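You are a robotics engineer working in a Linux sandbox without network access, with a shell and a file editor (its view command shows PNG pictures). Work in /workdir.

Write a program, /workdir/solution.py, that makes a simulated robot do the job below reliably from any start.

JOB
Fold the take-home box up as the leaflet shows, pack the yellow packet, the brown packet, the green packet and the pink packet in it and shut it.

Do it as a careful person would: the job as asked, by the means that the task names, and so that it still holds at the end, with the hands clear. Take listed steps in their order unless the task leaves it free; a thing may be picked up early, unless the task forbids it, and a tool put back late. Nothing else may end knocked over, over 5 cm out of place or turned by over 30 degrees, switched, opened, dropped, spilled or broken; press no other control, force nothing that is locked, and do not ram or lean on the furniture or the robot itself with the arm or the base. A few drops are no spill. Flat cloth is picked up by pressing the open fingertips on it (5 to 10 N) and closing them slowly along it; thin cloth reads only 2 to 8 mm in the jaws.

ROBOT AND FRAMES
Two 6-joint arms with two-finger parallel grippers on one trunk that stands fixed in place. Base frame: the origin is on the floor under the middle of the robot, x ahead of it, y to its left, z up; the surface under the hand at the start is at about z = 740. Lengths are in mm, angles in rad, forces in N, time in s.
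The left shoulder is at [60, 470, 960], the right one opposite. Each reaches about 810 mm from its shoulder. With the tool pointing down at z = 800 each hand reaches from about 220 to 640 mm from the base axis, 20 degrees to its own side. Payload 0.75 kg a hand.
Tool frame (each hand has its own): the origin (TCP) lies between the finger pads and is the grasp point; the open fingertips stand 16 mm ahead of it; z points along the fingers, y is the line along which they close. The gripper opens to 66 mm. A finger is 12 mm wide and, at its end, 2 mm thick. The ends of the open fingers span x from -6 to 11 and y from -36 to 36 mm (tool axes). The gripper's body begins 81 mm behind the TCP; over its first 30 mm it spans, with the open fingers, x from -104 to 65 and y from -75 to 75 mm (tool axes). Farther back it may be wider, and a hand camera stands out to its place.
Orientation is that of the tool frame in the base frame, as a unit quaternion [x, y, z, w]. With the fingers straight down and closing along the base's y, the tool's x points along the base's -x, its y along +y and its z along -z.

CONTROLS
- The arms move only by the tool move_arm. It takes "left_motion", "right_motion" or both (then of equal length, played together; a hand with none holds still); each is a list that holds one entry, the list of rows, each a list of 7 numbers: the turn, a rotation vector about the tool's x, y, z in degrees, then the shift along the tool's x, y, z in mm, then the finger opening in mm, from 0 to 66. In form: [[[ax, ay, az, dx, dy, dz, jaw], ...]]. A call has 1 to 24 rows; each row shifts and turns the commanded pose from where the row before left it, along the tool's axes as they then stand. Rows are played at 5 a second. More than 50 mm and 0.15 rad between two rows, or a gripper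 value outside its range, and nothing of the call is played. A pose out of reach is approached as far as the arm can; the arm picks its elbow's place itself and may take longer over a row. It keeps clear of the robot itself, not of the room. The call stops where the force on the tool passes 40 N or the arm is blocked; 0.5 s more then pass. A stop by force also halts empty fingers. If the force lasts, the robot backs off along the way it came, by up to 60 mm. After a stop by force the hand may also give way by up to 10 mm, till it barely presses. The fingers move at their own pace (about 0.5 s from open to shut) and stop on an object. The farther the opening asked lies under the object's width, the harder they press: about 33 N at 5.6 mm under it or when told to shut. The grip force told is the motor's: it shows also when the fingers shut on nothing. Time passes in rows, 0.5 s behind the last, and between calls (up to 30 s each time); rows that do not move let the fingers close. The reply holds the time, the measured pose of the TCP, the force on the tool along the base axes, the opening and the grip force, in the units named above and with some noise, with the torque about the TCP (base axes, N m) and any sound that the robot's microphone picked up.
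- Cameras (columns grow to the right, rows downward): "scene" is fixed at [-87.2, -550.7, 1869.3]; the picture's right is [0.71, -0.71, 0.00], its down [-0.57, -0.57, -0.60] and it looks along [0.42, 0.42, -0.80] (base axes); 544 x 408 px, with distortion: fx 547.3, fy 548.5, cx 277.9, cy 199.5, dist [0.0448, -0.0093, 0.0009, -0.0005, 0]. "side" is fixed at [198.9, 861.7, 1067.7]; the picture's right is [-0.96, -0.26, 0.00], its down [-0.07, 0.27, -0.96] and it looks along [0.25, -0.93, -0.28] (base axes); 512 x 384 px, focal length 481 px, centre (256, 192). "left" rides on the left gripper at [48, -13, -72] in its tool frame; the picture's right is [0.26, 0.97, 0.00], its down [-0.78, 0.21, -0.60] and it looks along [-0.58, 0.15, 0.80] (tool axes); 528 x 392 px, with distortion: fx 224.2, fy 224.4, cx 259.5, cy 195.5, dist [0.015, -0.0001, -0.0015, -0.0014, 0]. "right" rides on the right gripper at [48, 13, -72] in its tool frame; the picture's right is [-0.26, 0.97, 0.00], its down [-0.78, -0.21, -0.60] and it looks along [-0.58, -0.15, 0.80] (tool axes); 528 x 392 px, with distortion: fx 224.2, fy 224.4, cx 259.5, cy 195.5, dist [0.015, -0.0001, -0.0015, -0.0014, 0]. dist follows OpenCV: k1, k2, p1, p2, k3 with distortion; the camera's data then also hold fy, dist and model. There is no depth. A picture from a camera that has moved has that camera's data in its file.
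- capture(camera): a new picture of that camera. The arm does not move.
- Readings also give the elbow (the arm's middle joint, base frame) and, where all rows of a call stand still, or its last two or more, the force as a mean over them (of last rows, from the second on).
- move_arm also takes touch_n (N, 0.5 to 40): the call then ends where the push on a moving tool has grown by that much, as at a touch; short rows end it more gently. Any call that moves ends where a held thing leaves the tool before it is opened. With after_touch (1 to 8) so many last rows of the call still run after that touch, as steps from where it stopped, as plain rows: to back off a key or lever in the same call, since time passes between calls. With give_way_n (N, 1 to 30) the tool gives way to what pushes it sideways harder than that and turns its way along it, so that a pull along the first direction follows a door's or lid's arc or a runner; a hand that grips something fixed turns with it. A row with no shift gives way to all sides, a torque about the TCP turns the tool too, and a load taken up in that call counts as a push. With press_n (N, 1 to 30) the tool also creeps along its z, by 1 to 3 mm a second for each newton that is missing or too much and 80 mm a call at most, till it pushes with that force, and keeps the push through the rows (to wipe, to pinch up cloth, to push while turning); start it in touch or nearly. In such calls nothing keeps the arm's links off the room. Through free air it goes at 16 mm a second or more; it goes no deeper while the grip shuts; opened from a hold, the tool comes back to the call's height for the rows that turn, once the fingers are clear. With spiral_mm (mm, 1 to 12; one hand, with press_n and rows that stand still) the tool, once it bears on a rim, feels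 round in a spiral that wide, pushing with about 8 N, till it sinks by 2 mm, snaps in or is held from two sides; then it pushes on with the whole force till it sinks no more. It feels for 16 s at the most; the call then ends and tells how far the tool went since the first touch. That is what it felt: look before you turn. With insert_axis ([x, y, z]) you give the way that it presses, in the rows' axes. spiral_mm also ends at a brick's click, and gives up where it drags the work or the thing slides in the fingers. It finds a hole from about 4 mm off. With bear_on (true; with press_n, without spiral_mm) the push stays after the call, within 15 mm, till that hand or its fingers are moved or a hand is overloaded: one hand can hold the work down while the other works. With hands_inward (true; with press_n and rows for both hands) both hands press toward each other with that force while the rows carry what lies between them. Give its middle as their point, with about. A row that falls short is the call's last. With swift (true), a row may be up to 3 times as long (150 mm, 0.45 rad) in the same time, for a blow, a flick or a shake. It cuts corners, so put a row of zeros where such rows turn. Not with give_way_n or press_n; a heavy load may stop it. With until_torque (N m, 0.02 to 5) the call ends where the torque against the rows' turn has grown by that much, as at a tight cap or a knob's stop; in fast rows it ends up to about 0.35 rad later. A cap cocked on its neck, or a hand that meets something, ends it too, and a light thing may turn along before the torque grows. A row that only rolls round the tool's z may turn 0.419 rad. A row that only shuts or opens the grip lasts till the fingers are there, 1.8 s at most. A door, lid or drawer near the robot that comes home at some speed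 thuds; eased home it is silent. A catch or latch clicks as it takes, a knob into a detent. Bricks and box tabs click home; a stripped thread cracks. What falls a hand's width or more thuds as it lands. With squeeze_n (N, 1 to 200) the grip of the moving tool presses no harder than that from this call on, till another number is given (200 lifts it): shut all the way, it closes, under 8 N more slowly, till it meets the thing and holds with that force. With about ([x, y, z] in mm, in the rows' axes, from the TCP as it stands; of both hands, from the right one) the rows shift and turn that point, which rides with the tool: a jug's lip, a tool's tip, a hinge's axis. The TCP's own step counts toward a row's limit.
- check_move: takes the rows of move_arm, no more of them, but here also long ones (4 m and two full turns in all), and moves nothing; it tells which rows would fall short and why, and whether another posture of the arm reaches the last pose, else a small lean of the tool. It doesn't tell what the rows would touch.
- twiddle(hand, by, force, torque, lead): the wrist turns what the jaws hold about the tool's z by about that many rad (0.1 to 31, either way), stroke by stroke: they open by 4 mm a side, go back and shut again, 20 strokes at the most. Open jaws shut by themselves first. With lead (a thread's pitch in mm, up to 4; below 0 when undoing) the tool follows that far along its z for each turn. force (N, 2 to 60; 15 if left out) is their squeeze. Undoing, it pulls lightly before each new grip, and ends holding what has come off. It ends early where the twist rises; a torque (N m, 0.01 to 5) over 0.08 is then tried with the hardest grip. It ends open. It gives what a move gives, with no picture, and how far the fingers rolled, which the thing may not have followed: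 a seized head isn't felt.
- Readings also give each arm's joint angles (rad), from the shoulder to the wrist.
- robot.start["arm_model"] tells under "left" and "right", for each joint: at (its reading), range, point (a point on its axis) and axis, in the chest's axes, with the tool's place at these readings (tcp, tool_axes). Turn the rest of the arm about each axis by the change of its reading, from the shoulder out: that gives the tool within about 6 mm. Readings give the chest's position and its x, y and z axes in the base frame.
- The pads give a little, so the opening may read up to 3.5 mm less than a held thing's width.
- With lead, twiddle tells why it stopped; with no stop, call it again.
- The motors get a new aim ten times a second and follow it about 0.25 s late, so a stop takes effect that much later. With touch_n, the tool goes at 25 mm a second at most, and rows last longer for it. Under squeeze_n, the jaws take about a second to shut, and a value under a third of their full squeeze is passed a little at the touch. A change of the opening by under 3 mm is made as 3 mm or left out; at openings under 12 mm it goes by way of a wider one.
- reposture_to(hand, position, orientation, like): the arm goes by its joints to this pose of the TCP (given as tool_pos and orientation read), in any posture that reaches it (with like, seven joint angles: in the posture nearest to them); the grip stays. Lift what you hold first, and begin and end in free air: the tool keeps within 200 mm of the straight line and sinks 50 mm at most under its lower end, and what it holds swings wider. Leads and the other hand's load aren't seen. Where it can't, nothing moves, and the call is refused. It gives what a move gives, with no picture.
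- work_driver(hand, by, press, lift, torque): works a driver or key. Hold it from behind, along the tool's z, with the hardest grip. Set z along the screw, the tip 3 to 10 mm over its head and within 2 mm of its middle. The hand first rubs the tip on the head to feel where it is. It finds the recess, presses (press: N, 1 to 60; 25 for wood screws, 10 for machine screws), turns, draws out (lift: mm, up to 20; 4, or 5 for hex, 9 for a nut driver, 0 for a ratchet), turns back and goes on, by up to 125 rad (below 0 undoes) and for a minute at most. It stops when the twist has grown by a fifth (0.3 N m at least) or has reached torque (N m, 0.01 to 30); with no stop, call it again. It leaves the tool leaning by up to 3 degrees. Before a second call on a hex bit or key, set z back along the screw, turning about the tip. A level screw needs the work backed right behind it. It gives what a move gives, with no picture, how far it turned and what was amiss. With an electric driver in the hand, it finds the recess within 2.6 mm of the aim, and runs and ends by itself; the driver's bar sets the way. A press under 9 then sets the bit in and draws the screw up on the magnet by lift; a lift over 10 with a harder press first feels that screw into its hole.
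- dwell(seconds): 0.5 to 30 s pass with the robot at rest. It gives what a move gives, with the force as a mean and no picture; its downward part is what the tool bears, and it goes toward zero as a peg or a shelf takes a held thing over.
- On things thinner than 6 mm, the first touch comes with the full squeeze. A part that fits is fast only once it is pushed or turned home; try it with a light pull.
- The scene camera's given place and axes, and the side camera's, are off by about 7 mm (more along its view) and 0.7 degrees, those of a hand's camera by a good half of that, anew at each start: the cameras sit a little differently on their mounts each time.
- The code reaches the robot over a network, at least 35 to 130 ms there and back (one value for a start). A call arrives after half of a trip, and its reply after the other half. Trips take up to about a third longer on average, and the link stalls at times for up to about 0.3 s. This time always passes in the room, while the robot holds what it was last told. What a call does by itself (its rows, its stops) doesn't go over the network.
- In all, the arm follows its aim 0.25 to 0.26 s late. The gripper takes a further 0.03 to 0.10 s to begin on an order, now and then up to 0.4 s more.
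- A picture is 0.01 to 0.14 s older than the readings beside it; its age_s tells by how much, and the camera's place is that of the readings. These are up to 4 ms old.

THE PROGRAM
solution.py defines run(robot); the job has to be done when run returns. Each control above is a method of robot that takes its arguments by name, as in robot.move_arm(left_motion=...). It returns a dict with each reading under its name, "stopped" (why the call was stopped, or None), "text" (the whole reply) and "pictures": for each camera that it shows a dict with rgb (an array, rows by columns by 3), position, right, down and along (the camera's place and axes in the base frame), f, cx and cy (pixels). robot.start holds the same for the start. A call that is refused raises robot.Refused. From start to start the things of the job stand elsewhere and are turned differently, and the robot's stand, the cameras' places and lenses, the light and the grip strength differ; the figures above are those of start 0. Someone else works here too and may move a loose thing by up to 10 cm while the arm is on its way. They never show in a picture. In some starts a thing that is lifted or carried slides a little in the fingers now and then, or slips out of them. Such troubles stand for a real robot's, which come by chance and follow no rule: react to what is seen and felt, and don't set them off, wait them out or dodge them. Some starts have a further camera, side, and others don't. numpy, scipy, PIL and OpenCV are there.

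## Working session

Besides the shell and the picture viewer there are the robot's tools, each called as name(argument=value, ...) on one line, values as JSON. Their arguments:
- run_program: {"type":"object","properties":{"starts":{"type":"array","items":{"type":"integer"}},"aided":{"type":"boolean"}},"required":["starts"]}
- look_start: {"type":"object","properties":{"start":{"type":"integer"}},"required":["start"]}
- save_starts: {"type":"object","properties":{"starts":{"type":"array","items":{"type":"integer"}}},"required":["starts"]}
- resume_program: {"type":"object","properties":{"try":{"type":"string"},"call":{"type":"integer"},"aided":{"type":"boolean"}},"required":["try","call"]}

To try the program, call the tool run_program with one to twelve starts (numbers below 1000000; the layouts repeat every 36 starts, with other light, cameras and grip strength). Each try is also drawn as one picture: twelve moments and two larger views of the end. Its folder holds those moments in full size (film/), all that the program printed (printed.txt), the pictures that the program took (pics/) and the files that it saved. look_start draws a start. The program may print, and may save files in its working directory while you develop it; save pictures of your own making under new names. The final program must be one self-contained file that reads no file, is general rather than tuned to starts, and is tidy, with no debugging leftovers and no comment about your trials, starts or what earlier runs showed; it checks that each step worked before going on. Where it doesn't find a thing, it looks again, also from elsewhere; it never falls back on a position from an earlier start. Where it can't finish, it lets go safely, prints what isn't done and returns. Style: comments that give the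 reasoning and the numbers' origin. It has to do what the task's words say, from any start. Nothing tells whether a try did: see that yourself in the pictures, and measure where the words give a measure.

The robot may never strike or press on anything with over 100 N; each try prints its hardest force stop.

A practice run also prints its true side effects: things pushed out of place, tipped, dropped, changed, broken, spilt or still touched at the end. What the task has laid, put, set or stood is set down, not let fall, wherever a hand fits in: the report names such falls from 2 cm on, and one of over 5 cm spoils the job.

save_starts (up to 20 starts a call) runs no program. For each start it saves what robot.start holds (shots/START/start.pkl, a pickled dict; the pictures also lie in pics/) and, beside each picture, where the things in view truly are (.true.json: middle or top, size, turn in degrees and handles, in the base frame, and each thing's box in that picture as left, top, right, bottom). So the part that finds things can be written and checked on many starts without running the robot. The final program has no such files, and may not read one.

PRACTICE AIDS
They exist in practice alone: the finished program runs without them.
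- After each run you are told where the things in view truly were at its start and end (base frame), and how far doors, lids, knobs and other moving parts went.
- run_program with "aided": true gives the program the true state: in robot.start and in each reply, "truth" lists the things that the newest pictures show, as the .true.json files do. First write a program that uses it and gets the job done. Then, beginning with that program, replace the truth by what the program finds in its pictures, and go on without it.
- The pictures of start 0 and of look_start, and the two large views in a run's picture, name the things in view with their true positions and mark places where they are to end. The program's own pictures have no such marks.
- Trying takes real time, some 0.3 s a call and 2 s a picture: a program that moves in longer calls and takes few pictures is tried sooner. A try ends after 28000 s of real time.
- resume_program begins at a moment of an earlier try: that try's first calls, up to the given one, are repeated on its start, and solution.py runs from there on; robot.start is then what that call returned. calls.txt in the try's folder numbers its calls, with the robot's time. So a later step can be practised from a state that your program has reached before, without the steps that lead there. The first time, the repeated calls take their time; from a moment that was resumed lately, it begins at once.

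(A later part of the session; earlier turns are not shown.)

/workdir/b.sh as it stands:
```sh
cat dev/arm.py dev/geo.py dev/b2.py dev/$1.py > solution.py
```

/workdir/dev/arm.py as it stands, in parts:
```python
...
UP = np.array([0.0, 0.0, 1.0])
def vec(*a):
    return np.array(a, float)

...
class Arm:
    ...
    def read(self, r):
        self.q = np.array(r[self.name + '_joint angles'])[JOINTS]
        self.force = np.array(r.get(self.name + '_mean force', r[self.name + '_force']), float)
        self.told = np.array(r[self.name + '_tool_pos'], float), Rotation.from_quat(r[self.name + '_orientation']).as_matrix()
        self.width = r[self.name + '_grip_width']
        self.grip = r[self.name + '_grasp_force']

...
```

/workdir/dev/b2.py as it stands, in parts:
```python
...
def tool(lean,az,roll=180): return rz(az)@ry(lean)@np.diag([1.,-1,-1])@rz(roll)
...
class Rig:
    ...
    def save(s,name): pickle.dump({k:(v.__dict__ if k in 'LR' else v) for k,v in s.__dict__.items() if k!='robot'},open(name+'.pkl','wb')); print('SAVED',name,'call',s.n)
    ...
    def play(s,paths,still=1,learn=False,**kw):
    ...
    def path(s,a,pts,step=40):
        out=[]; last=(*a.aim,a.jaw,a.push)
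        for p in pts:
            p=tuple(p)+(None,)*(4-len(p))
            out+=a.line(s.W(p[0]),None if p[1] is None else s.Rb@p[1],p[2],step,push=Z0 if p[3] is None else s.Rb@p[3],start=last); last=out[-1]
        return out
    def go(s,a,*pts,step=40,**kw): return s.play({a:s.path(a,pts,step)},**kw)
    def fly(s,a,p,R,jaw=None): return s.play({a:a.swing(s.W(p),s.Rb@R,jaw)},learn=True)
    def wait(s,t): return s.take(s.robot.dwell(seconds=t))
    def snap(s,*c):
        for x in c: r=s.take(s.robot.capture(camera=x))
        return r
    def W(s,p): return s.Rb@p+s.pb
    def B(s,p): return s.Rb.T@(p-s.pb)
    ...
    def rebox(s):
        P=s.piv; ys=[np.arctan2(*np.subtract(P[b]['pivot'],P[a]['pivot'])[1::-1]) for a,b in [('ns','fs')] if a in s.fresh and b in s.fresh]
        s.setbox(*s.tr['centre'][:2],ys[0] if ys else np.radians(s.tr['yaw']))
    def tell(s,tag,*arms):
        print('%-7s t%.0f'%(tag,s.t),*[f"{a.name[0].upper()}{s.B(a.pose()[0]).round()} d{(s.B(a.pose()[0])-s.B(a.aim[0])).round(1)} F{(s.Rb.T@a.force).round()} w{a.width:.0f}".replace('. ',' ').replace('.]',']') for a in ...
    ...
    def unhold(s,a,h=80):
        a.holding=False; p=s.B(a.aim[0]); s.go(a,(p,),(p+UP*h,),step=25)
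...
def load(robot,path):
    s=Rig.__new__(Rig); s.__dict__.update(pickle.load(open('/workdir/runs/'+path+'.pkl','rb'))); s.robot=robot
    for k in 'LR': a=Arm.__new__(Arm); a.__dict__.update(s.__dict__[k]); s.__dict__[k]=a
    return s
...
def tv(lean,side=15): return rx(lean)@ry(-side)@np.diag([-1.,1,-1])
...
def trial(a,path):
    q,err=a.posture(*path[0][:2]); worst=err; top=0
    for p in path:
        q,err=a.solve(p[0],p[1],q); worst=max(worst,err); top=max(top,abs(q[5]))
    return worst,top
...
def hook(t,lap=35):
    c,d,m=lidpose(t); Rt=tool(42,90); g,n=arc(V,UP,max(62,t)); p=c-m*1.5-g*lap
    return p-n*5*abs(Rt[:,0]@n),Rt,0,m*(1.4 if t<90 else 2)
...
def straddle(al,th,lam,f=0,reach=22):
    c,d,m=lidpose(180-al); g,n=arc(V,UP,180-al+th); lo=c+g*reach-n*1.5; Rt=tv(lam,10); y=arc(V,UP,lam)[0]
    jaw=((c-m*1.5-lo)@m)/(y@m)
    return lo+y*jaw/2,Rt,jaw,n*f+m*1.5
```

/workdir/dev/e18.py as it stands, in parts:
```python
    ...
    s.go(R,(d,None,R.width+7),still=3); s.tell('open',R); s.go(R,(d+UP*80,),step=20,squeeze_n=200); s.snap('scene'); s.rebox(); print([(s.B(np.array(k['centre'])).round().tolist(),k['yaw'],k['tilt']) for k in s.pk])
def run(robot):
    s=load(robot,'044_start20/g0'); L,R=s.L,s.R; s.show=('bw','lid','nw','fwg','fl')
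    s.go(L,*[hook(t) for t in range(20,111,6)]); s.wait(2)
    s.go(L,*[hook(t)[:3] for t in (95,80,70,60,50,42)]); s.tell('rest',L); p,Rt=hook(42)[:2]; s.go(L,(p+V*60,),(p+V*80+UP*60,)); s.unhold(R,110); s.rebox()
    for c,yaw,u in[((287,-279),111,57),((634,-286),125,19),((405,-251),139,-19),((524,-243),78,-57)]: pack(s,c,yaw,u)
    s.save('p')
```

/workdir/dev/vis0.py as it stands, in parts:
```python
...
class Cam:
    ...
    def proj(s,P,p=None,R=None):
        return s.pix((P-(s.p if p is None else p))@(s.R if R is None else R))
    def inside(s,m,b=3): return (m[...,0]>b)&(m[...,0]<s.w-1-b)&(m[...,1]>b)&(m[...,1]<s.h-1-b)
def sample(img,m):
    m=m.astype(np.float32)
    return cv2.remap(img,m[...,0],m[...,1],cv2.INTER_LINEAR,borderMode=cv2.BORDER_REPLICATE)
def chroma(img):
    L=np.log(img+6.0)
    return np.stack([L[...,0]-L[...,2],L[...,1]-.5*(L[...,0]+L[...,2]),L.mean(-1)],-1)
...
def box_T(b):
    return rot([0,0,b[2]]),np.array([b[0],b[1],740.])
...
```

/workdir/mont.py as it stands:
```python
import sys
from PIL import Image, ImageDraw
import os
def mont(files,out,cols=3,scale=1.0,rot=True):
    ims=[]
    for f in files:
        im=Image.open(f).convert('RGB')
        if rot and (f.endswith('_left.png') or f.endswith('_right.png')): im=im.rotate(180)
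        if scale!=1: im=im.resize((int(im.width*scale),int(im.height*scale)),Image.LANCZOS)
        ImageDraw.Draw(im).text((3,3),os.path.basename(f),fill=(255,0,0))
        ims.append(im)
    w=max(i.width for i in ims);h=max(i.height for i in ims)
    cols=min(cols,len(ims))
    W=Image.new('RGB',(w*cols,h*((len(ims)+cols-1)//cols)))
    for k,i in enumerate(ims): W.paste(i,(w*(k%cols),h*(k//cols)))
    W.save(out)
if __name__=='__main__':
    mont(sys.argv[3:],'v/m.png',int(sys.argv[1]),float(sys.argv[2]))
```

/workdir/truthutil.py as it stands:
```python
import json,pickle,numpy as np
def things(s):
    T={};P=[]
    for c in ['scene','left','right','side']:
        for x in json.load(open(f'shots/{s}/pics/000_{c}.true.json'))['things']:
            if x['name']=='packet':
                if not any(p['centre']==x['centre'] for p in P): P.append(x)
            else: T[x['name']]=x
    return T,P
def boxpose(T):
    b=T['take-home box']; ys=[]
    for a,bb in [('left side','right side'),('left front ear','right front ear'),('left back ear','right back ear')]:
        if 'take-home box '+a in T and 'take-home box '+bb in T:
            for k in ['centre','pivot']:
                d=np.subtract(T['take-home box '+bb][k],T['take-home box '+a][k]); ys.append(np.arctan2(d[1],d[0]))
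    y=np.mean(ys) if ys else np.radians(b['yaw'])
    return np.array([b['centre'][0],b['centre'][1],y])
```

resume_program(try="044_start20", call=237, aided=true)

```text
start 20: the program ran to its end; ended at 556 s after 67 calls; force stops 0; side effects: none; picture: runs/046_start20/film.png
truly, at the start (base frame, mm): take-home box middle [392.0, 44.0, 741.0], turned 4.0 degrees; packet middle [287.0, -279.0, 752.0], turned 111.0 degrees; take-home box inside top [392.0, 46.0, 743.0], turned 4.0 degrees; packet middle [634.0, -286.0, 752.0], turned 125.0 degrees; packet middle [405.0, -251.0, 752.0], turned 139.0 degrees; packet middle [524.0, -243.0, 752.0], turned -102.0 degrees; take-home box left side middle [279.0, 36.0, 741.0], turned to 0.0 degrees (shut 90.0, open 0.0); take-home box back wall middle [385.0, 152.0, 741.0], turned to -0.0 degrees (shut 90.0, open 0.0); take-home box left back ear middle [272.0, 144.0, 741.0], turned to 0.0 degrees (shut 90.0, open 0.0); take-home box inner wall middle [403.0, -113.0, 741.0], turned to 0.0 degrees (shut 90.0, open 0.0); take-home box front wall middle [400.0, -64.0, 741.0], turned to -0.0 degrees (shut 90.0, open 0.0); take-home box left front ear middle [287.0, -74.0, 741.0], turned to -0.0 degrees (shut 90.0, open 0.0); take-home box right side middle [505.0, 52.0, 741.0], turned to 0.0 degrees (shut 90.0, open 0.0); take-home box wall top middle [401.0, -89.0, 741.0], turned to -0.0 degrees (shut 90.0, open 0.0); take-home box right back ear middle [498.0, 159.0, 741.0], turned to 0.0 degrees (shut 90.0, open 0.0); take-home box lid middle [378.0, 255.0, 741.0], turned to 0.0 degrees (shut 90.0, open 0.0)
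truly, at the end (base frame, mm): take-home box middle [393.0, -71.0, 741.0], turned 0.0 degrees; packet middle [450.0, -67.0, 755.0], turned -91.0 degrees; take-home box inside top [393.0, -70.0, 743.0], turned 0.0 degrees; packet middle [413.0, -64.0, 755.0], turned -91.0 degrees; packet middle [374.0, -67.0, 755.0], turned 89.0 degrees; packet middle [336.0, -67.0, 755.0], turned 90.0 degrees; take-home box left side middle [301.0, -71.0, 763.0], turned to 90.0 degrees (shut 90.0, open 0.0); take-home box lid flap middle [393.0, 161.0, 900.0], turned to 57.9 degrees (shut 90.0, open 0.0); take-home box wall top middle [393.0, -155.0, 785.0], turned to 85.0 degrees (shut 90.0, open 0.0); take-home box left back ear middle [326.0, 14.0, 763.0], turned to 85.6 degrees (shut 90.0, open 0.0); take-home box left front ear middle [328.0, -155.0, 763.0], turned to 89.5 degrees (shut 90.0, open 0.0); take-home box inner wall middle [393.0, -151.0, 764.0], turned to 94.0 degrees (shut 90.0, open 0.0); take-home box front wall middle [393.0, -158.0, 763.0], turned to 89.3 degrees (shut 90.0, open 0.0); take-home box back wall middle [393.0, 32.0, 755.0], turned to 39.7 degrees (shut 90.0, open 0.0); take-home box left lid wing middle [306.0, 97.0, 840.0], turned to 90.4 degrees (shut 90.0, open 0.0); take-home box right side middle [484.0, -72.0, 763.0], turned to 90.0 degrees (shut 90.0, open 0.0)
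truly, parts that move: take-home box left side turns from 90 (shut) to 0 (open) degrees: 0 at the start, 0 to 90.1 on the way, 90 at the end; take-home box back wall turns from 90 (shut) to 0 (open) degrees: -0 at the start, -0.1 to 90.6 on the way, 39.7 at the end; take-home box left back ear turns from 90 (shut) to 0 (open) degrees: 0 at the start, 0 to 87 on the way, 85.6 at the end; take-home box inner wall turns from 90 (shut) to 0 (open) degrees: 0 at the start, 0 to 94 on the way, 94 at the end; take-home box front wall turns from 90 (shut) to 0 (open) degrees: -0 at the start, -0 to 89.3 on the way, 89.3 at the end; take-home box left front ear turns from 90 (shut) to 0 (open) degrees: -0 at the start, -0 to 89.5 on the way, 89.5 at the end; take-home box right side turns from 90 (shut) to 0 (open) degrees: 0 at the start, 0 to 90.1 on the way, 90 at the end; take-home box wall top turns from 90 (shut) to 0 (open) degrees: -0 at the start, -0 to 85 on the way, 85 at the end
rest    t452 L[  1 229 106] d[0.9 0.6 1.1] F[ 1 -1  2] w0 box 393 -72 741 0/0 bw=40 lid=5 nw=90 fl=58
grasp [  0. 111.   0.   0.]
grip 0.7 t471 R[-104 -210   12] d[ 1.1 -1.9 -1 ] F[ 2  2 -2] w30 box 393 -71 741 0/0 bw=40 lid=5 nw=90 fwg=87 fl=58
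lift    t472 R[-105 -211   72] d[ 0.1 -2.9 -2.7] F[-1  1 -4] w29 box 393 -71 741 0/0 bw=40 lid=5 nw=90 fwg=87 fl=58
down    t482 R[56  6 16] d[-1   1.1  0.1] F[0 1 2] w29 box 393 -71 741 0/0 bw=40 lid=5 fl=58
open    t484 R[57  6 15] d[ 0.1  1.2 -0.7] F[-6 -6  1] w36 box 393 -71 741 0/0 bw=40 lid=5 fl=58
[([56.0, 4.0, 15.0], -91.0, 0), ([242.0, -214.0, 12.0], 125.0, 0), ([13.0, -180.0, 12.0], 139.0, 0), ([132.0, -171.0, 12.0], -102.0, 0)]
grasp [ 10. 125.   0.   0.]
grip 0.2 t498 R[ 243 -214   17] d[ 0.8 -0.1  3.8] F[-8 -3  1] w29 box 393 -71 741 0/0 bw=40 lid=5 nw=90 fwg=87 fl=58
lift    t500 R[ 241 -213   77] d[-0.8  1   2.3] F[ 0  1 -3] w28 box 393 -71 741 0/0 bw=40 lid=5 nw=90 fwg=87 fl=58
down    t510 R[20  7 20] d[1  2.2 3.6] F[ 0 -1  7] w28 box 393 -71 741 0/0 bw=40 lid=5 fl=58
open    t511 R[20  4 14] d[ 0.6 -0.6 -1.9] F[-4 -5  1] w35 box 393 -71 741 0/0 bw=40 lid=5 fl=58
[([57.0, 4.0, 15.0], -91.0, 0), ([20.0, 7.0, 15.0], -91.0, 0), ([13.0, -180.0, 12.0], 139.0, 0), ([132.0, -171.0, 12.0], -102.0, 0)]
grasp [  0. 319.   0.   0.]
grip 2.6 t520 R[  13 -178   14] d[0.2 1.8 0.9] F[ 2  2 -2] w29 box 393 -71 741 0/0 bw=40 lid=5 nw=90 fwg=87 fl=58
lift    t522 R[  11 -181   73] d[-1.9 -1  -1.7] F[-0 -1 -4] w28 box 393 -71 741 0/0 bw=40 lid=5 nw=90 fwg=87 fl=58
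down    t528 R[-17   5  17] d[1.6 0.4 1.1] F[0 1 9] w28 box 393 -71 741 0/0 bw=40 lid=5 fl=58
open    t529 R[-19   3  13] d[-0  -1.6 -2.7] F[1 1 1] w36 box 393 -71 741 0/0 bw=40 lid=5 fl=58
[([57.0, 4.0, 15.0], -91.0, 0), ([20.0, 7.0, 15.0], -91.0, 0), ([-19.0, 4.0, 15.0], 89.0, 0), ([132.0, -171.0, 12.0], -102.0, 0)]
grasp [ 0. 78.  0.  0.]
grip 0.1 t542 R[ 132 -171   13] d[ 0   0.2 -0.3] F[-5 -2  1] w30 box 393 -71 741 0/0 bw=40 lid=5 nw=90 fwg=87 fl=58
lift    t544 R[ 130 -172   73] d[-1.6 -0.5 -1.9] F[-0 -0 -3] w29 box 393 -71 741 0/0 bw=40 lid=5 nw=90 fwg=87 fl=58
down    t553 R[-56   4  16] d[ 1  -1.4  0.1] F[1 1 1] w29 box 393 -71 741 0/0 bw=40 lid=5 fl=58
open    t554 R[-56   4  16] d[ 0.9 -0.5  0.1] F[ 2  3 -0] w36 box 393 -71 741 0/0 bw=40 lid=5 fl=58
[([57.0, 4.0, 15.0], -91.0, 0), ([20.0, 7.0, 15.0], -91.0, 0), ([-19.0, 4.0, 15.0], 89.0, 0), ([-57.0, 4.0, 15.0], 90.0, 0)]
SAVED p call 304
```

```bash
cd /workdir; python3 - <<'E'
src=open('dev/e18.py').read()
open('dev/b2.py','a').write(src[:src.index('def run(')])
E
cat > dev/e19.py <<'E'
def run(robot):
    s=load(robot,'046_start20/p'); L,R=s.L,s.R; s.show=('bw','lid','nw','fwg','fl')
    Rt=tool(42,-90); p=vec(91.5,-40,35); print(trial(R,[(s.W(p),s.Rb@Rt)]))
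    s.fly(R,p+UP*60,Rt,24); s.go(R,(p,),step=20,learn=True); s.go(R,(p,Rt,0),still=2); s.go(R,(p,Rt,0,-UP*10)); R.holding=True; s.tell('held',R)
    p,Rt=hook(42)[:2]; s.fly(L,p+V*60+UP*20,Rt,0); s.go(L,(p+V*10-UP*5,),learn=True)
    s.go(L,*[hook(t) for t in range(50,121,10)]); s.tell('120',L)
    s.go(L,*[hook(t,l) for t,l in[(125,48),(131,60),(138,70),(144,78)]]); s.tell('144',L,R)
    R.holding=False; p=s.B(R.aim[0]); s.go(R,(p,None,14),still=1); s.go(R,(p+vec(0,-20,22),),(p+vec(0,-90,45),)); s.tell('R off',L)
    s.go(L,*[hook(t,l) for t,l in[(150,84),(155,88)]]); s.snap('scene'); s.rebox(); s.tell('155',L); s.save('g')
    if s.ang['lid']<50: return
    p,Rt,j,_=straddle(24,58,12); s.fly(R,p-Rt[:,2]*50-V*20,Rt,j); s.go(R,(p-Rt[:,2]*15,),learn=True); s.go(R,straddle(24,58,12),straddle(20,58,15),step=8); s.tell('R on',R)
    p=s.B(L.aim[0]); Rl=tool(14,90); s.go(L,(p+vec(0,20,25),),(vec(0,110,80),Rl,40)); s.rebox()
    s.go(L,(vec(0,99,12),),step=20,learn=True); s.go(L,(vec(0,95,1),),(vec(0,95,0),Rl,40,-UP*20),step=5); L.holding=True; s.snap('scene'); s.tell('stop',L,R); s.save('h')
    hp=L.push.copy()
    s.play({R:s.path(R,[straddle(20-k*.5,58+k*7,15+k*3,k*1.6) for k in range(1,7)]),L:[(*L.aim,40,hp-s.Rb@V*k) for k in range(1,7)]},still=2); s.tell('in',L,R); s.save('i')
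    for al in(15,13,11,9): s.go(R,straddle(al,100,35,9.6)); s.tell(str(al),L,R)
    s.snap('scene'); p,Rt,j,_=straddle(9,100,35)
    s.go(R,(p-V*4,Rt,j+8,-UP*2)); s.tell('eased',L,R)
    s.go(R,(p+UP*25-V*10,Rt,j+8)); s.wait(2); s.snap('scene'); s.tell('off',L,R)
    Rt=tv(25,10); s.go(R,(vec(0,-62,95),Rt,0)); s.go(R,(vec(0,-62,47),),(vec(0,-62,46),Rt,0,-UP*10),step=6,still=3); s.tell('pressed',L,R)
    s.go(R,(vec(0,-62,50),),(vec(0,-70,110),),step=20); s.tell('R up',L,R); s.unhold(L,100); s.wait(15); s.snap('scene','right'); s.tell('later')
E
sh b.sh e19; python3 mont.py 3 1 $(ls runs/046_start20/pics/*right.png | head -6)
```

```text
(no output)
```

resume_program(try="046_start20", call=304, aided=true)

```text
start 20: the program ran to its end; ended at 622 s after 36 calls; force stops 0; side effects: none; picture: runs/047_start20/film.png
truly, at the start (base frame, mm): take-home box middle [392.0, 44.0, 741.0], turned 4.0 degrees; packet middle [287.0, -279.0, 752.0], turned 111.0 degrees; take-home box inside top [392.0, 46.0, 743.0], turned 4.0 degrees; packet middle [634.0, -286.0, 752.0], turned 125.0 degrees; packet middle [405.0, -251.0, 752.0], turned 139.0 degrees; packet middle [524.0, -243.0, 752.0], turned -102.0 degrees; take-home box left side middle [279.0, 36.0, 741.0], turned to 0.0 degrees (shut 90.0, open 0.0); take-home box back wall middle [385.0, 152.0, 741.0], turned to -0.0 degrees (shut 90.0, open 0.0); take-home box left back ear middle [272.0, 144.0, 741.0], turned to 0.0 degrees (shut 90.0, open 0.0); take-home box inner wall middle [403.0, -113.0, 741.0], turned to 0.0 degrees (shut 90.0, open 0.0); take-home box front wall middle [400.0, -64.0, 741.0], turned to -0.0 degrees (shut 90.0, open 0.0); take-home box left front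 ear middle [287.0, -74.0, 741.0], turned to -0.0 degrees (shut 90.0, open 0.0); take-home box right side middle [505.0, 52.0, 741.0], turned to 0.0 degrees (shut 90.0, open 0.0); take-home box wall top middle [401.0, -89.0, 741.0], turned to -0.0 degrees (shut 90.0, open 0.0); take-home box right back ear middle [498.0, 159.0, 741.0], turned to 0.0 degrees (shut 90.0, open 0.0); take-home box lid middle [378.0, 255.0, 741.0], turned to 0.0 degrees (shut 90.0, open 0.0)
truly, at the end (base frame, mm): take-home box middle [391.0, -81.0, 741.0], turned -1.0 degrees; packet middle [448.0, -76.0, 755.0], turned -91.0 degrees; take-home box inside top [391.0, -79.0, 743.0], turned -1.0 degrees; packet middle [411.0, -72.0, 755.0], turned -92.0 degrees; packet middle [372.0, -75.0, 755.0], turned 89.0 degrees; packet middle [334.0, -75.0, 755.0], turned 89.0 degrees; take-home box wall top middle [390.0, -164.0, 785.0], turned to 84.9 degrees (shut 90.0, open 0.0); take-home box back wall middle [392.0, 7.0, 763.0], turned to 87.2 degrees (shut 90.0, open 0.0); take-home box inner wall middle [390.0, -160.0, 764.0], turned to 94.1 degrees (shut 90.0, open 0.0); take-home box front wall middle [390.0, -167.0, 763.0], turned to 89.3 degrees (shut 90.0, open 0.0); take-home box lid flap middle [391.0, -156.0, 761.0], turned to 84.5 degrees (shut 90.0, open 0.0); take-home box lid middle [391.0, -73.0, 781.0], turned to 95.1 degrees (shut 90.0, open 0.0); take-home box right back ear middle [459.0, 2.0, 763.0], turned to 89.4 degrees (shut 90.0, open 0.0); take-home box left back ear middle [325.0, 4.0, 763.0], turned to 89.3 degrees (shut 90.0, open 0.0); take-home box right lid wing middle [479.0, -77.0, 765.0], turned to 87.6 degrees (shut 90.0, open 0.0); take-home box right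 side middle [483.0, -82.0, 763.0], turned to 90.5 degrees (shut 90.0, open 0.0)
truly, parts that move: take-home box left side turns from 90 (shut) to 0 (open) degrees: 0 at the start, 0 to 90 on the way, 90 at the end; take-home box back wall turns from 90 (shut) to 0 (open) degrees: -0 at the start, -0 to 90.6 on the way, 87.2 at the end; take-home box left back ear turns from 90 (shut) to 0 (open) degrees: 0 at the start, 0 to 90 on the way, 89.3 at the end; take-home box inner wall turns from 90 (shut) to 0 (open) degrees: 0 at the start, 0 to 94.1 on the way, 94.1 at the end; take-home box front wall turns from 90 (shut) to 0 (open) degrees: -0 at the start, -0 to 89.3 on the way, 89.3 at the end; take-home box left front ear turns from 90 (shut) to 0 (open) degrees: -0 at the start, -0 to -0 on the way, -0 at the end; take-home box right side turns from 90 (shut) to 0 (open) degrees: 0 at the start, 0 to 90.5 on the way, 90.5 at the end; take-home box wall top turns from 90 (shut) to 0 (open) degrees: -0 at the start, -0 to 85 on the way, 84.9 at the end
(np.float64(1.1869118138203294e-05), np.float64(1.2671600391415354))
held    t563 R[ 93 -39  38] d[1.6 0.9 2.8] F[ 7  4 15] w2 box 393 -72 741 0/0 bw=40 lid=5 fwg=87 fl=58
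120     t568 L[  0  25 155] d[ 0.1  0.3 -2 ] F[-3  6  1] w0 box 393 -72 741 0/0 bw=91 lid=29 nw=90 fwg=87 fl=58
144     t569 L[-1 18 99] d[-0.6 -1.2  2.7] F[-0 -0  5] w0 R[ 92 -40  37] d[0.2 0.4 1.7] F[ 5  3 14] w2 box 393 -72 741 0/0 bw=91 lid=51 nw=90 fwg=88 fl=58
R off   t572 L[ 1 18 99] d[ 0.6 -0.4  2.4] F[-1  1  2] w0 box 393 -72 741 0/0 bw=91 lid=51 nw=90 fwg=88 fl=58
155     t573 L[ 0 20 82] d[ 0.2 -0.7  2.9] F[ 1 -2  4] w0 box 393 -72 741 0/0 bw=91 lid=61 nw=90 fwg=88 fl=58
SAVED g call 316
R on    t581 R[  1 -68  97] d[0.9 0.9 3.9] F[1 2 2] w34 box 393 -71 741 0/0 bw=90 lid=68 nw=90 fwg=88 fl=58
stop    t587 L[-0 97  2] d[-0.4  2.2  2 ] F[ 0 -1 22] w41 R[  0 -69  96] d[0.1 0.5 2.9] F[0 1 2] w34 box 393 -71 741 0/0 bw=91 lid=69 nw=90 fwg=88 fl=58
SAVED h call 323
in      t589 L[-1 97  1] d[-1.2  2.2  0.8] F[-1  7 21] w41 R[ -2 -54  81] d[-1.9  6.4  2.1] F[ 0 -2  3] w32 box 392 -67 741 -1/0 bw=87 lid=76 nw=90 fwg=88 fl=96
SAVED i call 324
15      t590 L[-2 97  1] d[-2.1  1.5  0.8] F[-0  7 18] w41 R[ -3 -55  77] d[-2.9  6.6  3.1] F[ 0 -2  3] w32 box 391 -68 741 -1/0 bw=87 lid=78 nw=90 fwg=88 fl=98
13      t591 L[-2 96  1] d[-1.6  1   1.4] F[-1  6 18] w41 R[ -3 -57  71] d[-3   5.5  2.1] F[ 1 -2  2] w32 box 391 -68 741 -1/0 bw=87 lid=80 nw=90 fwg=88 fl=97
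11      t592 L[-2 96  1] d[-2   1.2  1.3] F[-1  6 20] w41 R[ -2 -57  66] d[-2.4  5.2  2.7] F[ 0 -3  3] w32 box 391 -68 741 -1/0 bw=87 lid=82 nw=90 fwg=88 fl=97
9       t593 L[-3 96  1] d[-2.8  0.6  1.3] F[-2  7 20] w41 R[ -3 -56  61] d[-2.8  5.9  3.3] F[ 1 -3  3] w35 box 391 -68 741 -1/0 bw=87 lid=84 nw=90 fwg=88 fl=97
eased   t594 L[-3 96  1] d[-2.8  0.6  1.3] F[-1  6 19] w40 R[  1 -65  58] d[0.8 1.2 0.5] F[1 3 4] w41 box 392 -75 741 0/0 bw=86 lid=84 nw=90 fwg=88 fl=90
off     t598 L[-3 96  0] d[-3   1.1  0.4] F[-2  7 21] w40 R[  0 -73  82] d[ 0.4 -1.3 -0.5] F[ 3  2 -3] w42 box 392 -80 741 0/0 bw=86 lid=84 nw=90 fwg=88 fl=90
pressed t602 L[-3 95  1] d[-2.6  0.2  1.4] F[-0  6 22] w40 R[ -2 -65  41] d[-2.5 -2.8 -5.4] F[3 2 5] w0 box 391 -81 741 -1/0 bw=87 lid=95 nw=90 fwg=88 fl=84
R up    t604 L[-3 95  1] d[-2.8  0.5  0.9] F[ 1  3 25] w40 R[ -0 -71 110] d[-0.2 -0.8 -0.4] F[-0 -1 -4] w0 box 391 -81 741 -1/0 bw=87 lid=95 nw=90 fwg=88 fl=84
later   t622 box 391 -81 741 -1/0 bw=87 lid=95 fwg=88 fl=84
```

View /workdir/v/m.png

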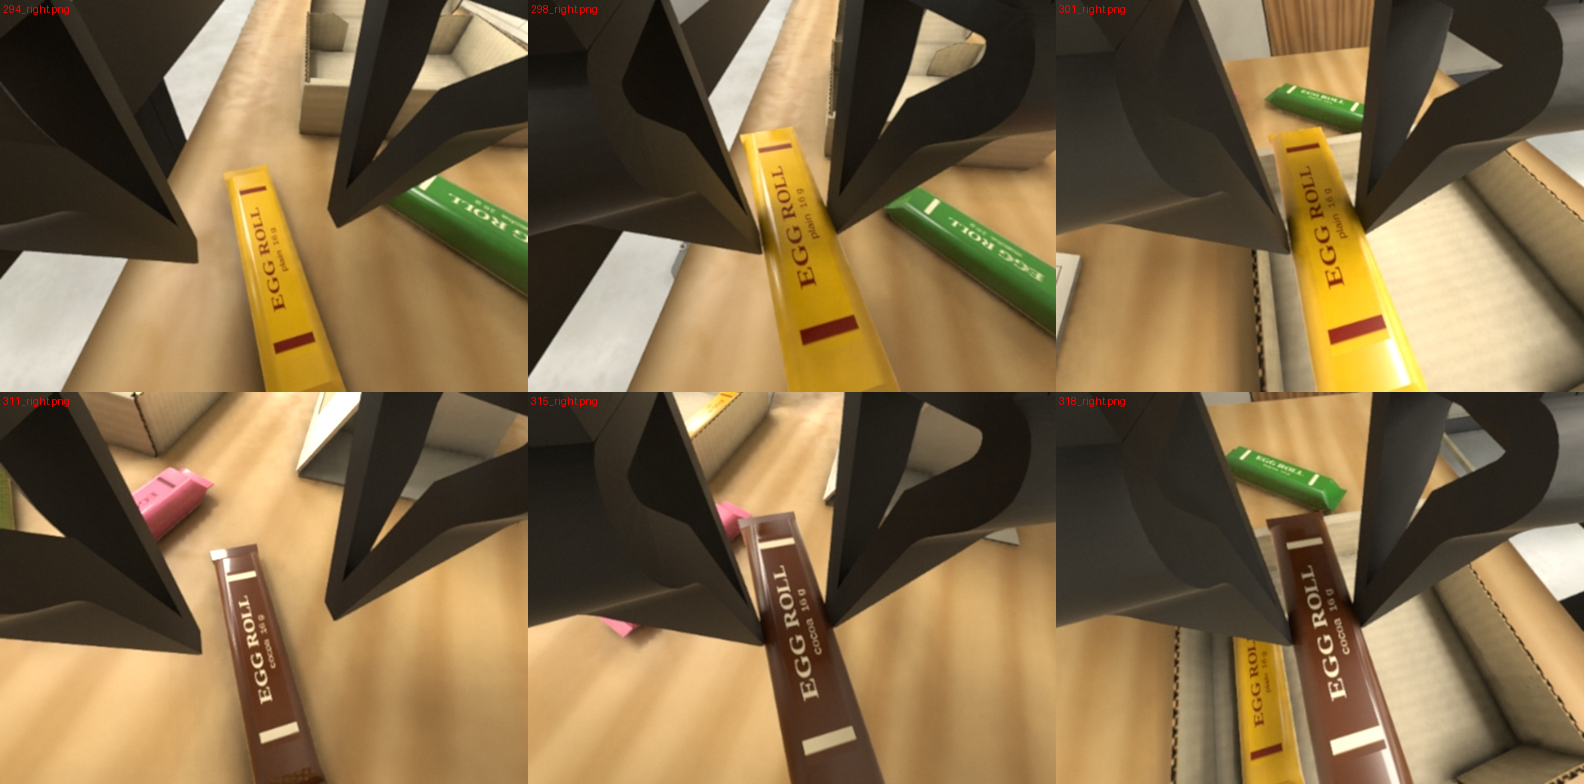

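```bash
cd /workdir
cat dev/e10.py; echo; cat dev/e11.py; echo; cat dev/e12.py; tail -32 runs/032_start20/printed.txt | cut -c1-190; for r in 034 039; do echo $r; cut -c1-190 runs/${r}_start20/printed.txt; done
```

```text
def run(robot):
    s=fresh(robot); L,R=s.L,s.R
    s.snap('scene'); drag(s,392,12,0)
    s.fly(L,vec(0,140,160),tool(15,100))
    s.hold(R,5,-5,tool(35,-85),f=20)
    side2(s,1); side2(s,-1); s.snap('scene'); s.rebox(); s.save('a')
    s.fly(L,vec(0,140,160),tool(15,100)); s.unhold(R,30); s.hold(R,0,-50,tool(35,-90),f=12)
    twist(s,L,1,1); twist(s,L,-1,1)
    s.fly(L,vec(0,90,110),tool(30,100)); s.unhold(R,90); s.rebox()
    s.fly(R,vec(0,-140,110),tool(15,-110)); s.hold(L,0,45,tool(33,90),f=12); s.snap('scene'); s.rebox()
    twist(s,R,1,-1); twist(s,R,-1,-1)
    s.snap('scene'); s.tell('end'); s.rebox(); s.save('b')
    s.fly(R,vec(0,-150,100),tv(8),66); s.unhold(L,20); s.hold(L,0,38,tool(33,90),f=19); front_up(s); s.save('b2'); roll(s); s.snap('scene','right','left'); s.save('d')

def run(robot):
    s=load(robot,'032_start20/c'); L,R=s.L,s.R; s.strict=False
    Rt=tv(0,10); s.go(R,(vec(0,-76,20),Rt,30),still=2); s.tell('open',R)
    s.go(R,(vec(0,-72,10),Rt,36),step=4,still=2); s.tell('low',R)
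    for j in (26,20,14,8,0,0):
        s.go(R,(vec(0,-88+max(j,10)/2,10),Rt,j),still=3); s.tell('j%d g%.0f'%(j,R.grip),R)
    s.snap('scene','right'); s.save('c')
    s.go(R,(vec(0,-82,10),Rt,25),(vec(0,-82,80),)); s.tell('free',R); s.snap('scene'); s.save('d')

def run(robot):
    s=load(robot,'034_start20/d'); L,R=s.L,s.R; s.strict=False
    def t(tag,r): print(tag,s.at(R)[0].round(1),'w%.1f g%.0f'%(R.width,R.grip),(s.Rb.T@R.force).round(),[s.ang[k] for k in('fw','wt','iw')],'%.1f'%sum(s.ang[k] for k in('fw','wt','iw')),r['stopped'],[l for l in r['text'].split('\n') if 'click' in l])
    Rt=tv(0,10); s.snap('scene')
    s.go(R,(vec(0,-83,60),Rt,24),learn=True); r=s.go(R,(vec(0,-83,20),Rt,24),step=10); t('down',r)
    r=s.go(R,(vec(0,-83,20),Rt,0),still=4,squeeze_n=12); t('sq',r)
    for z,f in ((19,4),(18,8),(16,10),(14,12),(12,14),(10,16)):
        r=s.go(R,(vec(0,-83,z),Rt,0,-UP*f),still=1); t('dn%d'%f,r)
    s.go(R,(s.at(R)[0],Rt,0)); r=s.go(R,(vec(0,-83,12),Rt,25),still=2,squeeze_n=200); t('open',r)
    s.go(R,(vec(0,-83,70),)); s.snap('scene'); s.save('d')
pinch   t129 L[-101  118   29] d[0.8 0.1 0.5] F[-1 -0  3] w2 box 394 17 741 3/0 ns=90 fs=88 nfe=-37 ffe=-41 nbe=-14
ear     t140 L[-75  49  30] d[-0.3 -2.8  0.7] F[-1  0  2] w2 box 394 17 741 3/0 ns=86 fs=88 nfe=-37 ffe=-41 nbe=151 fbe=85
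free    t146 box 394 17 741 3/0 ns=87 fs=88 nfe=-37 ffe=-41 nbe=86 fbe=85
twist 1 -1 [35.5  1.8]
pinch   t171 R[ 102 -117   27] d[ 0.5  0.7 -1.2] F[4 4 5] w2 box 394 17 741 3/0 ns=87 fs=88 ffe=-14 nbe=86 fbe=85
  REACH right [471. -32. 769.] 35.5
ear     t183 R[ 78 -49  52] d[ 3.3  2.6 22.9] F[-8 -7 -9] w4 box 393 16 755 2/9 ns=87 fs=80 ffe=147 nbe=86 fbe=85 bw=9
  REACH right [454. -59. 770.] 18.5
free    t189 box 393 18 741 3/0 ns=87 fs=89 ffe=84 nbe=85 fbe=85
twist -1 -1 [0.  2.8]
pinch   t197 R[-102 -119   28] d[-0.2 -1.1 -0.1] F[-3 -5  1] w2 box 393 18 741 3/0 ns=88 fs=89 nfe=-15 ffe=84 nbe=85 fbe=85
ear     t209 R[-74 -50  29] d[0.3 1.6 0.2] F[-2 -2 -1] w2 box 392 17 741 3/0 ns=86 fs=89 nfe=149 ffe=84 nbe=85 fbe=85
free    t214 box 392 17 741 3/0 ns=87 fs=89 nfe=85 ffe=84 nbe=85 fbe=85
end     t214 box 392 17 741 3/0 ns=87 fs=89 nfe=85 ffe=84 nbe=85 fbe=85
SAVED b call 99
load -0.0 t228 R[   5 -143    7] d[0.3 0.5 0.7] F[ -5 -22   8] w66 box 392 17 741 3/0 ns=87 fs=89 nfe=85 ffe=84 nbe=85 fbe=85
lifted  t232 R[  -4 -111   61] d[-8.9 13.1 -2.5] F[-0 -1 -3] w66 box 392 17 741 3/0 ns=87 fs=89 nfe=85 ffe=84 nbe=85 fbe=85 wt=2 iw=-2
load -0.2 t240 R[   6 -143    6] d[0.9 0.7 0.8] F[ -3 -22  10] w66 box 392 18 741 3/0 ns=87 fs=89 nfe=85 ffe=84 nbe=85 fbe=85 wt=2 iw=-2
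lifted  t244 R[   2 -121   60] d[-2.4  2.8 -3.7] F[ 1 -6 -2] w66 box 392 18 741 3/0 ns=87 fs=89 nfe=85 ffe=84 nbe=85 fbe=85 fw=25 wt=19 iw=12
prised  t245 R[   6 -152   35] d[ 1.6 -0.7 -1.1] F[1 1 1] w66 box 392 18 741 3/0 ns=87 fs=89 nfe=85 ffe=84 nbe=85 fbe=85 fw=6 wt=5
bent    t250 R[  1 -50  87] d[ 1.3  0.1 -1.4] F[-2 -6  1] w66 box 392 18 741 3/0 ns=87 fs=88 nfe=89 ffe=89 nbe=85 fbe=85 fw=88 wt=12 iw=6
rest    t251 R[ -1 -58 109] d[-0.5 -2.2 -4.2] F[ 2  1 -2] w66 box 392 18 741 3/0 ns=87 fs=88 nfe=85 ffe=84 nbe=85 fbe=85 fw=44 wt=6 iw=1
SAVED b2 call 121
up      t255 R[ -3 -89  79] d[-3.1  0.3 -1.5] F[-4 -5  2] w0 box 392 18 741 3/0 ns=86 fs=87 nfe=89 ffe=89 nbe=85 fbe=85 fw=85 wt=8 iw=2
135     t257 R[ -2 -80  56] d[-2.2 -0.6 -2.1] F[-2 -5  7] w42 box 392 18 741 3/0 ns=86 fs=87 nfe=90 ffe=90 nbe=85 fbe=85 fw=91 wt=33 iw=13
180     t259 R[ -2 -78  34] d[-1.7 -5.6 -6.1] F[-3 -3  5] w41 box 392 18 741 3/0 ns=89 fs=89 nfe=90 ffe=90 nbe=85 fbe=85 fw=88 wt=94 iw=11
225     t261 R[ -2 -75  23] d[-2  -0.1 -1.5] F[-3 -3  6] w32 box 392 18 741 3/0 ns=90 fs=90 nfe=90 ffe=90 nbe=85 fbe=85 fw=88 wt=98 iw=39
270     t262 R[ -2 -79  21] d[-1.9  4.2  5.8] F[-2  6  3] w18 box 392 18 741 3/0 ns=90 fs=90 nfe=90 ffe=90 nbe=85 fbe=85 fw=88 wt=96 iw=62
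pinch   t264 R[ -2 -79  21] d[-2.3  3.8  5.6] F[-3  1 13] w18 box 392 18 741 3/0 ns=90 fs=90 nfe=90 ffe=90 nbe=85 fbe=85 fw=88 wt=96 iw=63
SAVED c call 129
free    t267 R[  0 -86  82] d[ 0.2 -2.5 -3.6] F[-0 -1 -3] w25 box 392 18 741 3/0 ns=90 fs=90 nfe=87 ffe=87 nbe=85 fbe=85 fw=50 wt=54 iw=33
SAVED d call 133
034
open    t265 R[ -2 -77  20] d[-1.5 -0.9 -0.4] F[-3 -4  3] w30 box 392 18 741 3/0 ns=90 fs=90 nbe=85 fbe=85 fw=88 wt=95 iw=51
low     t267 R[ -1 -72  10] d[-1.4  0.4  0.1] F[-3 -3  2] w37 box 392 18 741 3/0 ns=90 fs=90 nbe=85 fbe=85 fw=88 wt=91 iw=50
j26 g2  t268 R[ -1 -76   9] d[-1  -0.6 -1.5] F[ 4  6 -2] w26 box 393 18 741 3/0 ns=90 fs=90 nbe=85 fbe=85 fw=88 wt=97 iw=59
j20 g12 t270 R[ -0 -77   9] d[-0.3  0.7 -1.3] F[ 4  8 -3] w22 box 393 18 741 3/0 ns=90 fs=90 nbe=85 fbe=85 fw=88 wt=91 iw=69
j14 g11 t272 R[ -1 -81   9] d[-0.9  0.2 -0.7] F[ 2  5 -5] w16 box 393 18 741 3/0 ns=90 fs=90 nbe=85 fbe=85 fw=89 wt=75 iw=95
j8 g14  t273 R[ -1 -84  10] d[-0.9 -0.6 -0.1] F[ 2  5 -5] w9 box 393 18 741 3/0 ns=90 fs=90 nbe=85 fbe=85 fw=90 wt=71 iw=110
j0 g14  t274 R[ -1 -84  10] d[-0.6 -0.5 -0.2] F[-4 -2  3] w9 box 393 18 741 3/0 ns=90 fs=90 nbe=85 fbe=85 fw=90 wt=71 iw=109
j0 g14  t276 R[ -0 -83  10] d[-0.2 -0.4  0.3] F[-4 -4 -0] w9 box 393 18 741 3/0 ns=90 fs=90 nbe=85 fbe=85 fw=90 wt=71 iw=109
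SAVED c call 139
free    t278 R[ -1 -85  77] d[-0.7 -3.5 -2.8] F[ 1  0 -3] w25 box 393 18 741 3/0 ns=90 fs=90 nbe=85 fbe=85 fw=90 wt=70 iw=108
SAVED d call 141
039
down [ -0.  -82.9  18.1] w24.6 g0 [0. 1. 2.] [89.7, 69.9, 107.7] 267.3 None []
sq [  0.2 -83.5  18.1] w9.0 g10 [ 2.  3. -1.] [90.0, 70.5, 109.6] 270.1 None []
dn4 [  0.1 -83.6  18.1] w8.6 g17 [-2. -3. 10.] [90.0, 70.6, 109.5] 270.1 None []
dn8 [ -0.2 -83.6  17.6] w8.6 g17 [-2. -1. 15.] [89.9, 72.0, 108.2] 270.1 None []
dn10 [ -0.  -83.5  16.7] w8.6 g18 [-2. -3. 16.] [89.9, 75.2, 105.2] 270.3 None []
dn12 [ -0.1 -83.7  16.6] w8.6 g18 [-2. -1. 17.] [89.7, 77.7, 102.7] 270.1 None []
  !! ['heard: click, click']
dn14 [  0.3 -83.2  16.1] w8.6 g17 [-3. -3. 21.] [90.0, 80.4, 100.2] 270.6 None ['heard: click, click']
dn16 [ -0.8 -83.5   6.6] w9.0 g12 [ 2.  3. 14.] [89.6, 81.1, 99.4] 270.1 None []
open [  0.9 -83.3   9.5] w24.6 g0 [ 2.  2. -3.] [89.4, 80.7, 98.3] 268.4 None []
SAVED d call 155
```

```bash
cd /workdir; ls runs/03[2-9]*/pics/*{left,right}.png runs/04*/pics/*{left,right}.png | tr '\n' ' '; python3 mont.py 2 1.5 runs/032_start20/pics/$(ls runs/032_start20/pics | grep left.png | tail -1) runs/040_start20/pics/$(ls runs/040_start20/pics | grep left.png | tail -1) runs/046_start20/pics/301_right.png runs/047_start20/pics/$(ls runs/047_start20/pics | grep right.png | tail -1)
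```

```text
runs/032_start20/pics/000_left.png runs/032_start20/pics/000_right.png runs/032_start20/pics/162_right.png runs/032_start20/pics/163_left.png runs/034_start20/pics/172_right.png runs/035_start20/pics/177_right.png runs/035_start20/pics/187_right.png runs/036_start20/pics/198_right.png runs/037_start20/pics/183_left.png runs/038_start20/pics/000_left.png runs/038_start20/pics/000_right.png runs/038_start20/pics/039_right.png runs/040_start20/pics/208_left.png runs/041_start20/pics/300_right.png runs/041_start20/pics/301_left.png runs/042_start20/pics/302_right.png runs/042_start20/pics/303_left.png runs/043_start20/pics/308_right.png runs/043_start20/pics/309_left.png runs/045_start20/pics/324_right.png runs/046_start20/pics/294_right.png runs/046_start20/pics/298_right.png runs/046_start20/pics/301_right.png runs/046_start20/pics/311_right.png runs/046_start20/pics/315_right.png runs/046_start20/pics/318_right.png runs/046_start20/pics/327_right.png runs/046_start20/pics/331_right.png runs/046_start20/pics/333_right.png runs/046_start20/pics/342_right.png runs/046_start20/pics/346_right.png runs/046_start20/pics/349_right.png runs/047_start20/pics/393_right.png 
```

View /workdir/v/m.png

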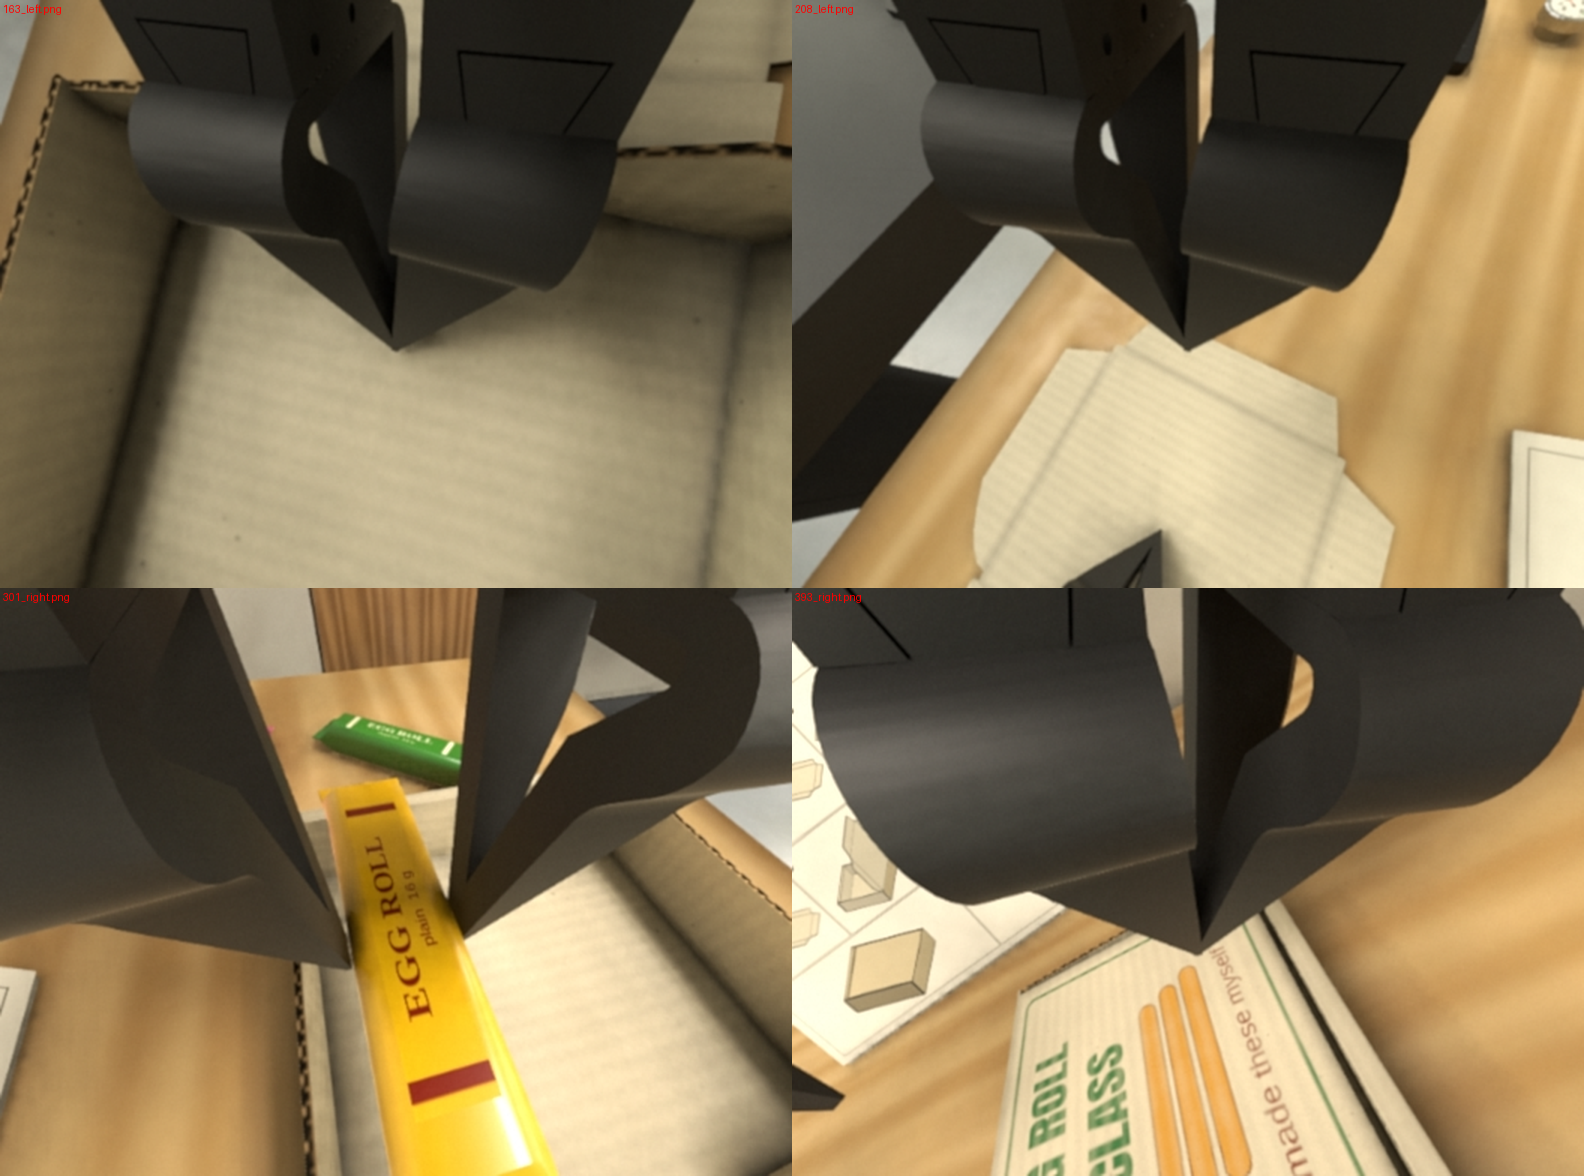

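```bash
cd /workdir; cat > t9.py <<'E'
import pickle,sys,numpy as np,cv2,json
from scipy.spatial.transform import Rotation as Rot
exec(open('dev/arm.py').read()); exec(open('dev/vis0.py').read())
from truthutil import *
np.set_printoptions(precision=2,suppress=True,linewidth=200)
A={}
for s in range(36):
    st=pickle.load(open(f'shots/{s}/start.pkl','rb')); T,P=things(s); b=boxpose(T); Rb,pb=box_T(b)
    for c,pic in st['pictures'].items():
        cam=Cam(pic); C=chroma(cam.img)
        def med(g):
            m=cam.proj(g@Rb.T+pb); m=m[cam.inside(m)]
            if len(m)<20: return None
            v=sample(C,m[None])[0]; v=v[v[:,2]>np.percentile(v[:,2],90)-.5]; return np.median(v,0)
        card=med(np.array([[u,v,3] for u in np.arange(-50,51,10.) for v in np.arange(-110,260,10.)]))
        wood=med(np.array([[u,v,0] for u in np.arange(-60,130,10.) for v in np.r_[np.arange(-330,-230,10.),np.arange(380,480,10.)]]))
        if card is not None and wood is not None: A.setdefault(c,[]).append(np.r_[card,wood,wood-card,np.percentile(cam.img.min(-1),99)])
for c,v in A.items():
    v=np.array(v); print(c,len(v)); print(np.percentile(v,[0,10,50,90,100],axis=0))
print(st['pictures']['left'].keys(), st.keys())
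E
python3 t9.py
```

```text
scene 36
[[  0.1    0.02   4.88   0.47   0.06   4.67   0.25   0.01  -0.39 152.11]
 [  0.14   0.03   4.96   0.5    0.07   4.74   0.35   0.04  -0.29 168.97]
 [  0.21   0.05   5.1    0.58   0.1    4.89   0.38   0.05  -0.21 188.16]
 [  0.28   0.06   5.22   0.67   0.11   5.02   0.39   0.05  -0.16 208.94]
 [  0.39   0.07   5.28   0.74   0.13   5.17   0.4    0.06  -0.03 223.11]]
right 28
[[  0.11   0.02   3.81   0.46   0.06   4.6    0.33   0.03  -0.46 155.92]
 [  0.14   0.02   5.11   0.51   0.07   4.73   0.35   0.04  -0.42 163.3 ]
 [  0.21   0.04   5.23   0.57   0.09   4.9    0.37   0.05  -0.3  187.88]
 [  0.26   0.06   5.4    0.63   0.11   5.12   0.39   0.05  -0.25 230.01]
 [  0.3    0.07   5.45   0.68   0.13   5.17   0.43   0.06   0.92 254.23]]
left 36
[[  0.07   0.03   4.88   0.42   0.07   4.5    0.34   0.03  -0.58 148.83]
 [  0.15   0.03   5.03   0.52   0.08   4.75   0.35   0.04  -0.26 173.92]
 [  0.21   0.06   5.11   0.59   0.1    4.9    0.37   0.05  -0.19 185.98]
 [  0.27   0.07   5.24   0.64   0.11   5.06   0.39   0.05  -0.14 222.93]
 [  0.4    0.09   5.33   0.78   0.14   5.16   0.4    0.06  -0.07 249.65]]
side 36
[[ -0.08   0.02   4.87   0.28   0.05   4.67   0.26   0.02  -0.35 153.77]
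 [  0.13   0.03   4.91   0.48   0.07   4.71   0.33   0.03  -0.3  158.96]
 [  0.22   0.05   5.09   0.58   0.09   4.84   0.37   0.04  -0.21 182.32]
 [  0.3    0.07   5.23   0.67   0.12   5.03   0.4    0.05  -0.16 215.05]
 [  0.36   0.07   5.3    0.73   0.12   5.19   0.41   0.06  -0.07 246.45]]
dict_keys(['position', 'right', 'down', 'along', 'f', 'cx', 'cy', 'fy', 'dist', 'model', 'age_s', 'rgb']) dict_keys(['stopped', 'text', 'clock', 'left_tool_pos', 'left_orientation', 'left_force', 'left_ft_torque', 'left_grip_width', 'left_grasp_force', 'left_joint angles', 'left_elbow', 'right_tool_pos', 'right_orientation', 'right_force', 'right_ft_torque', 'right_grip_width', 'right_grasp_force', 'right_joint angles', 'right_elbow', 'chest position', 'chest axes', 'pictures', 'arm_model'])
```

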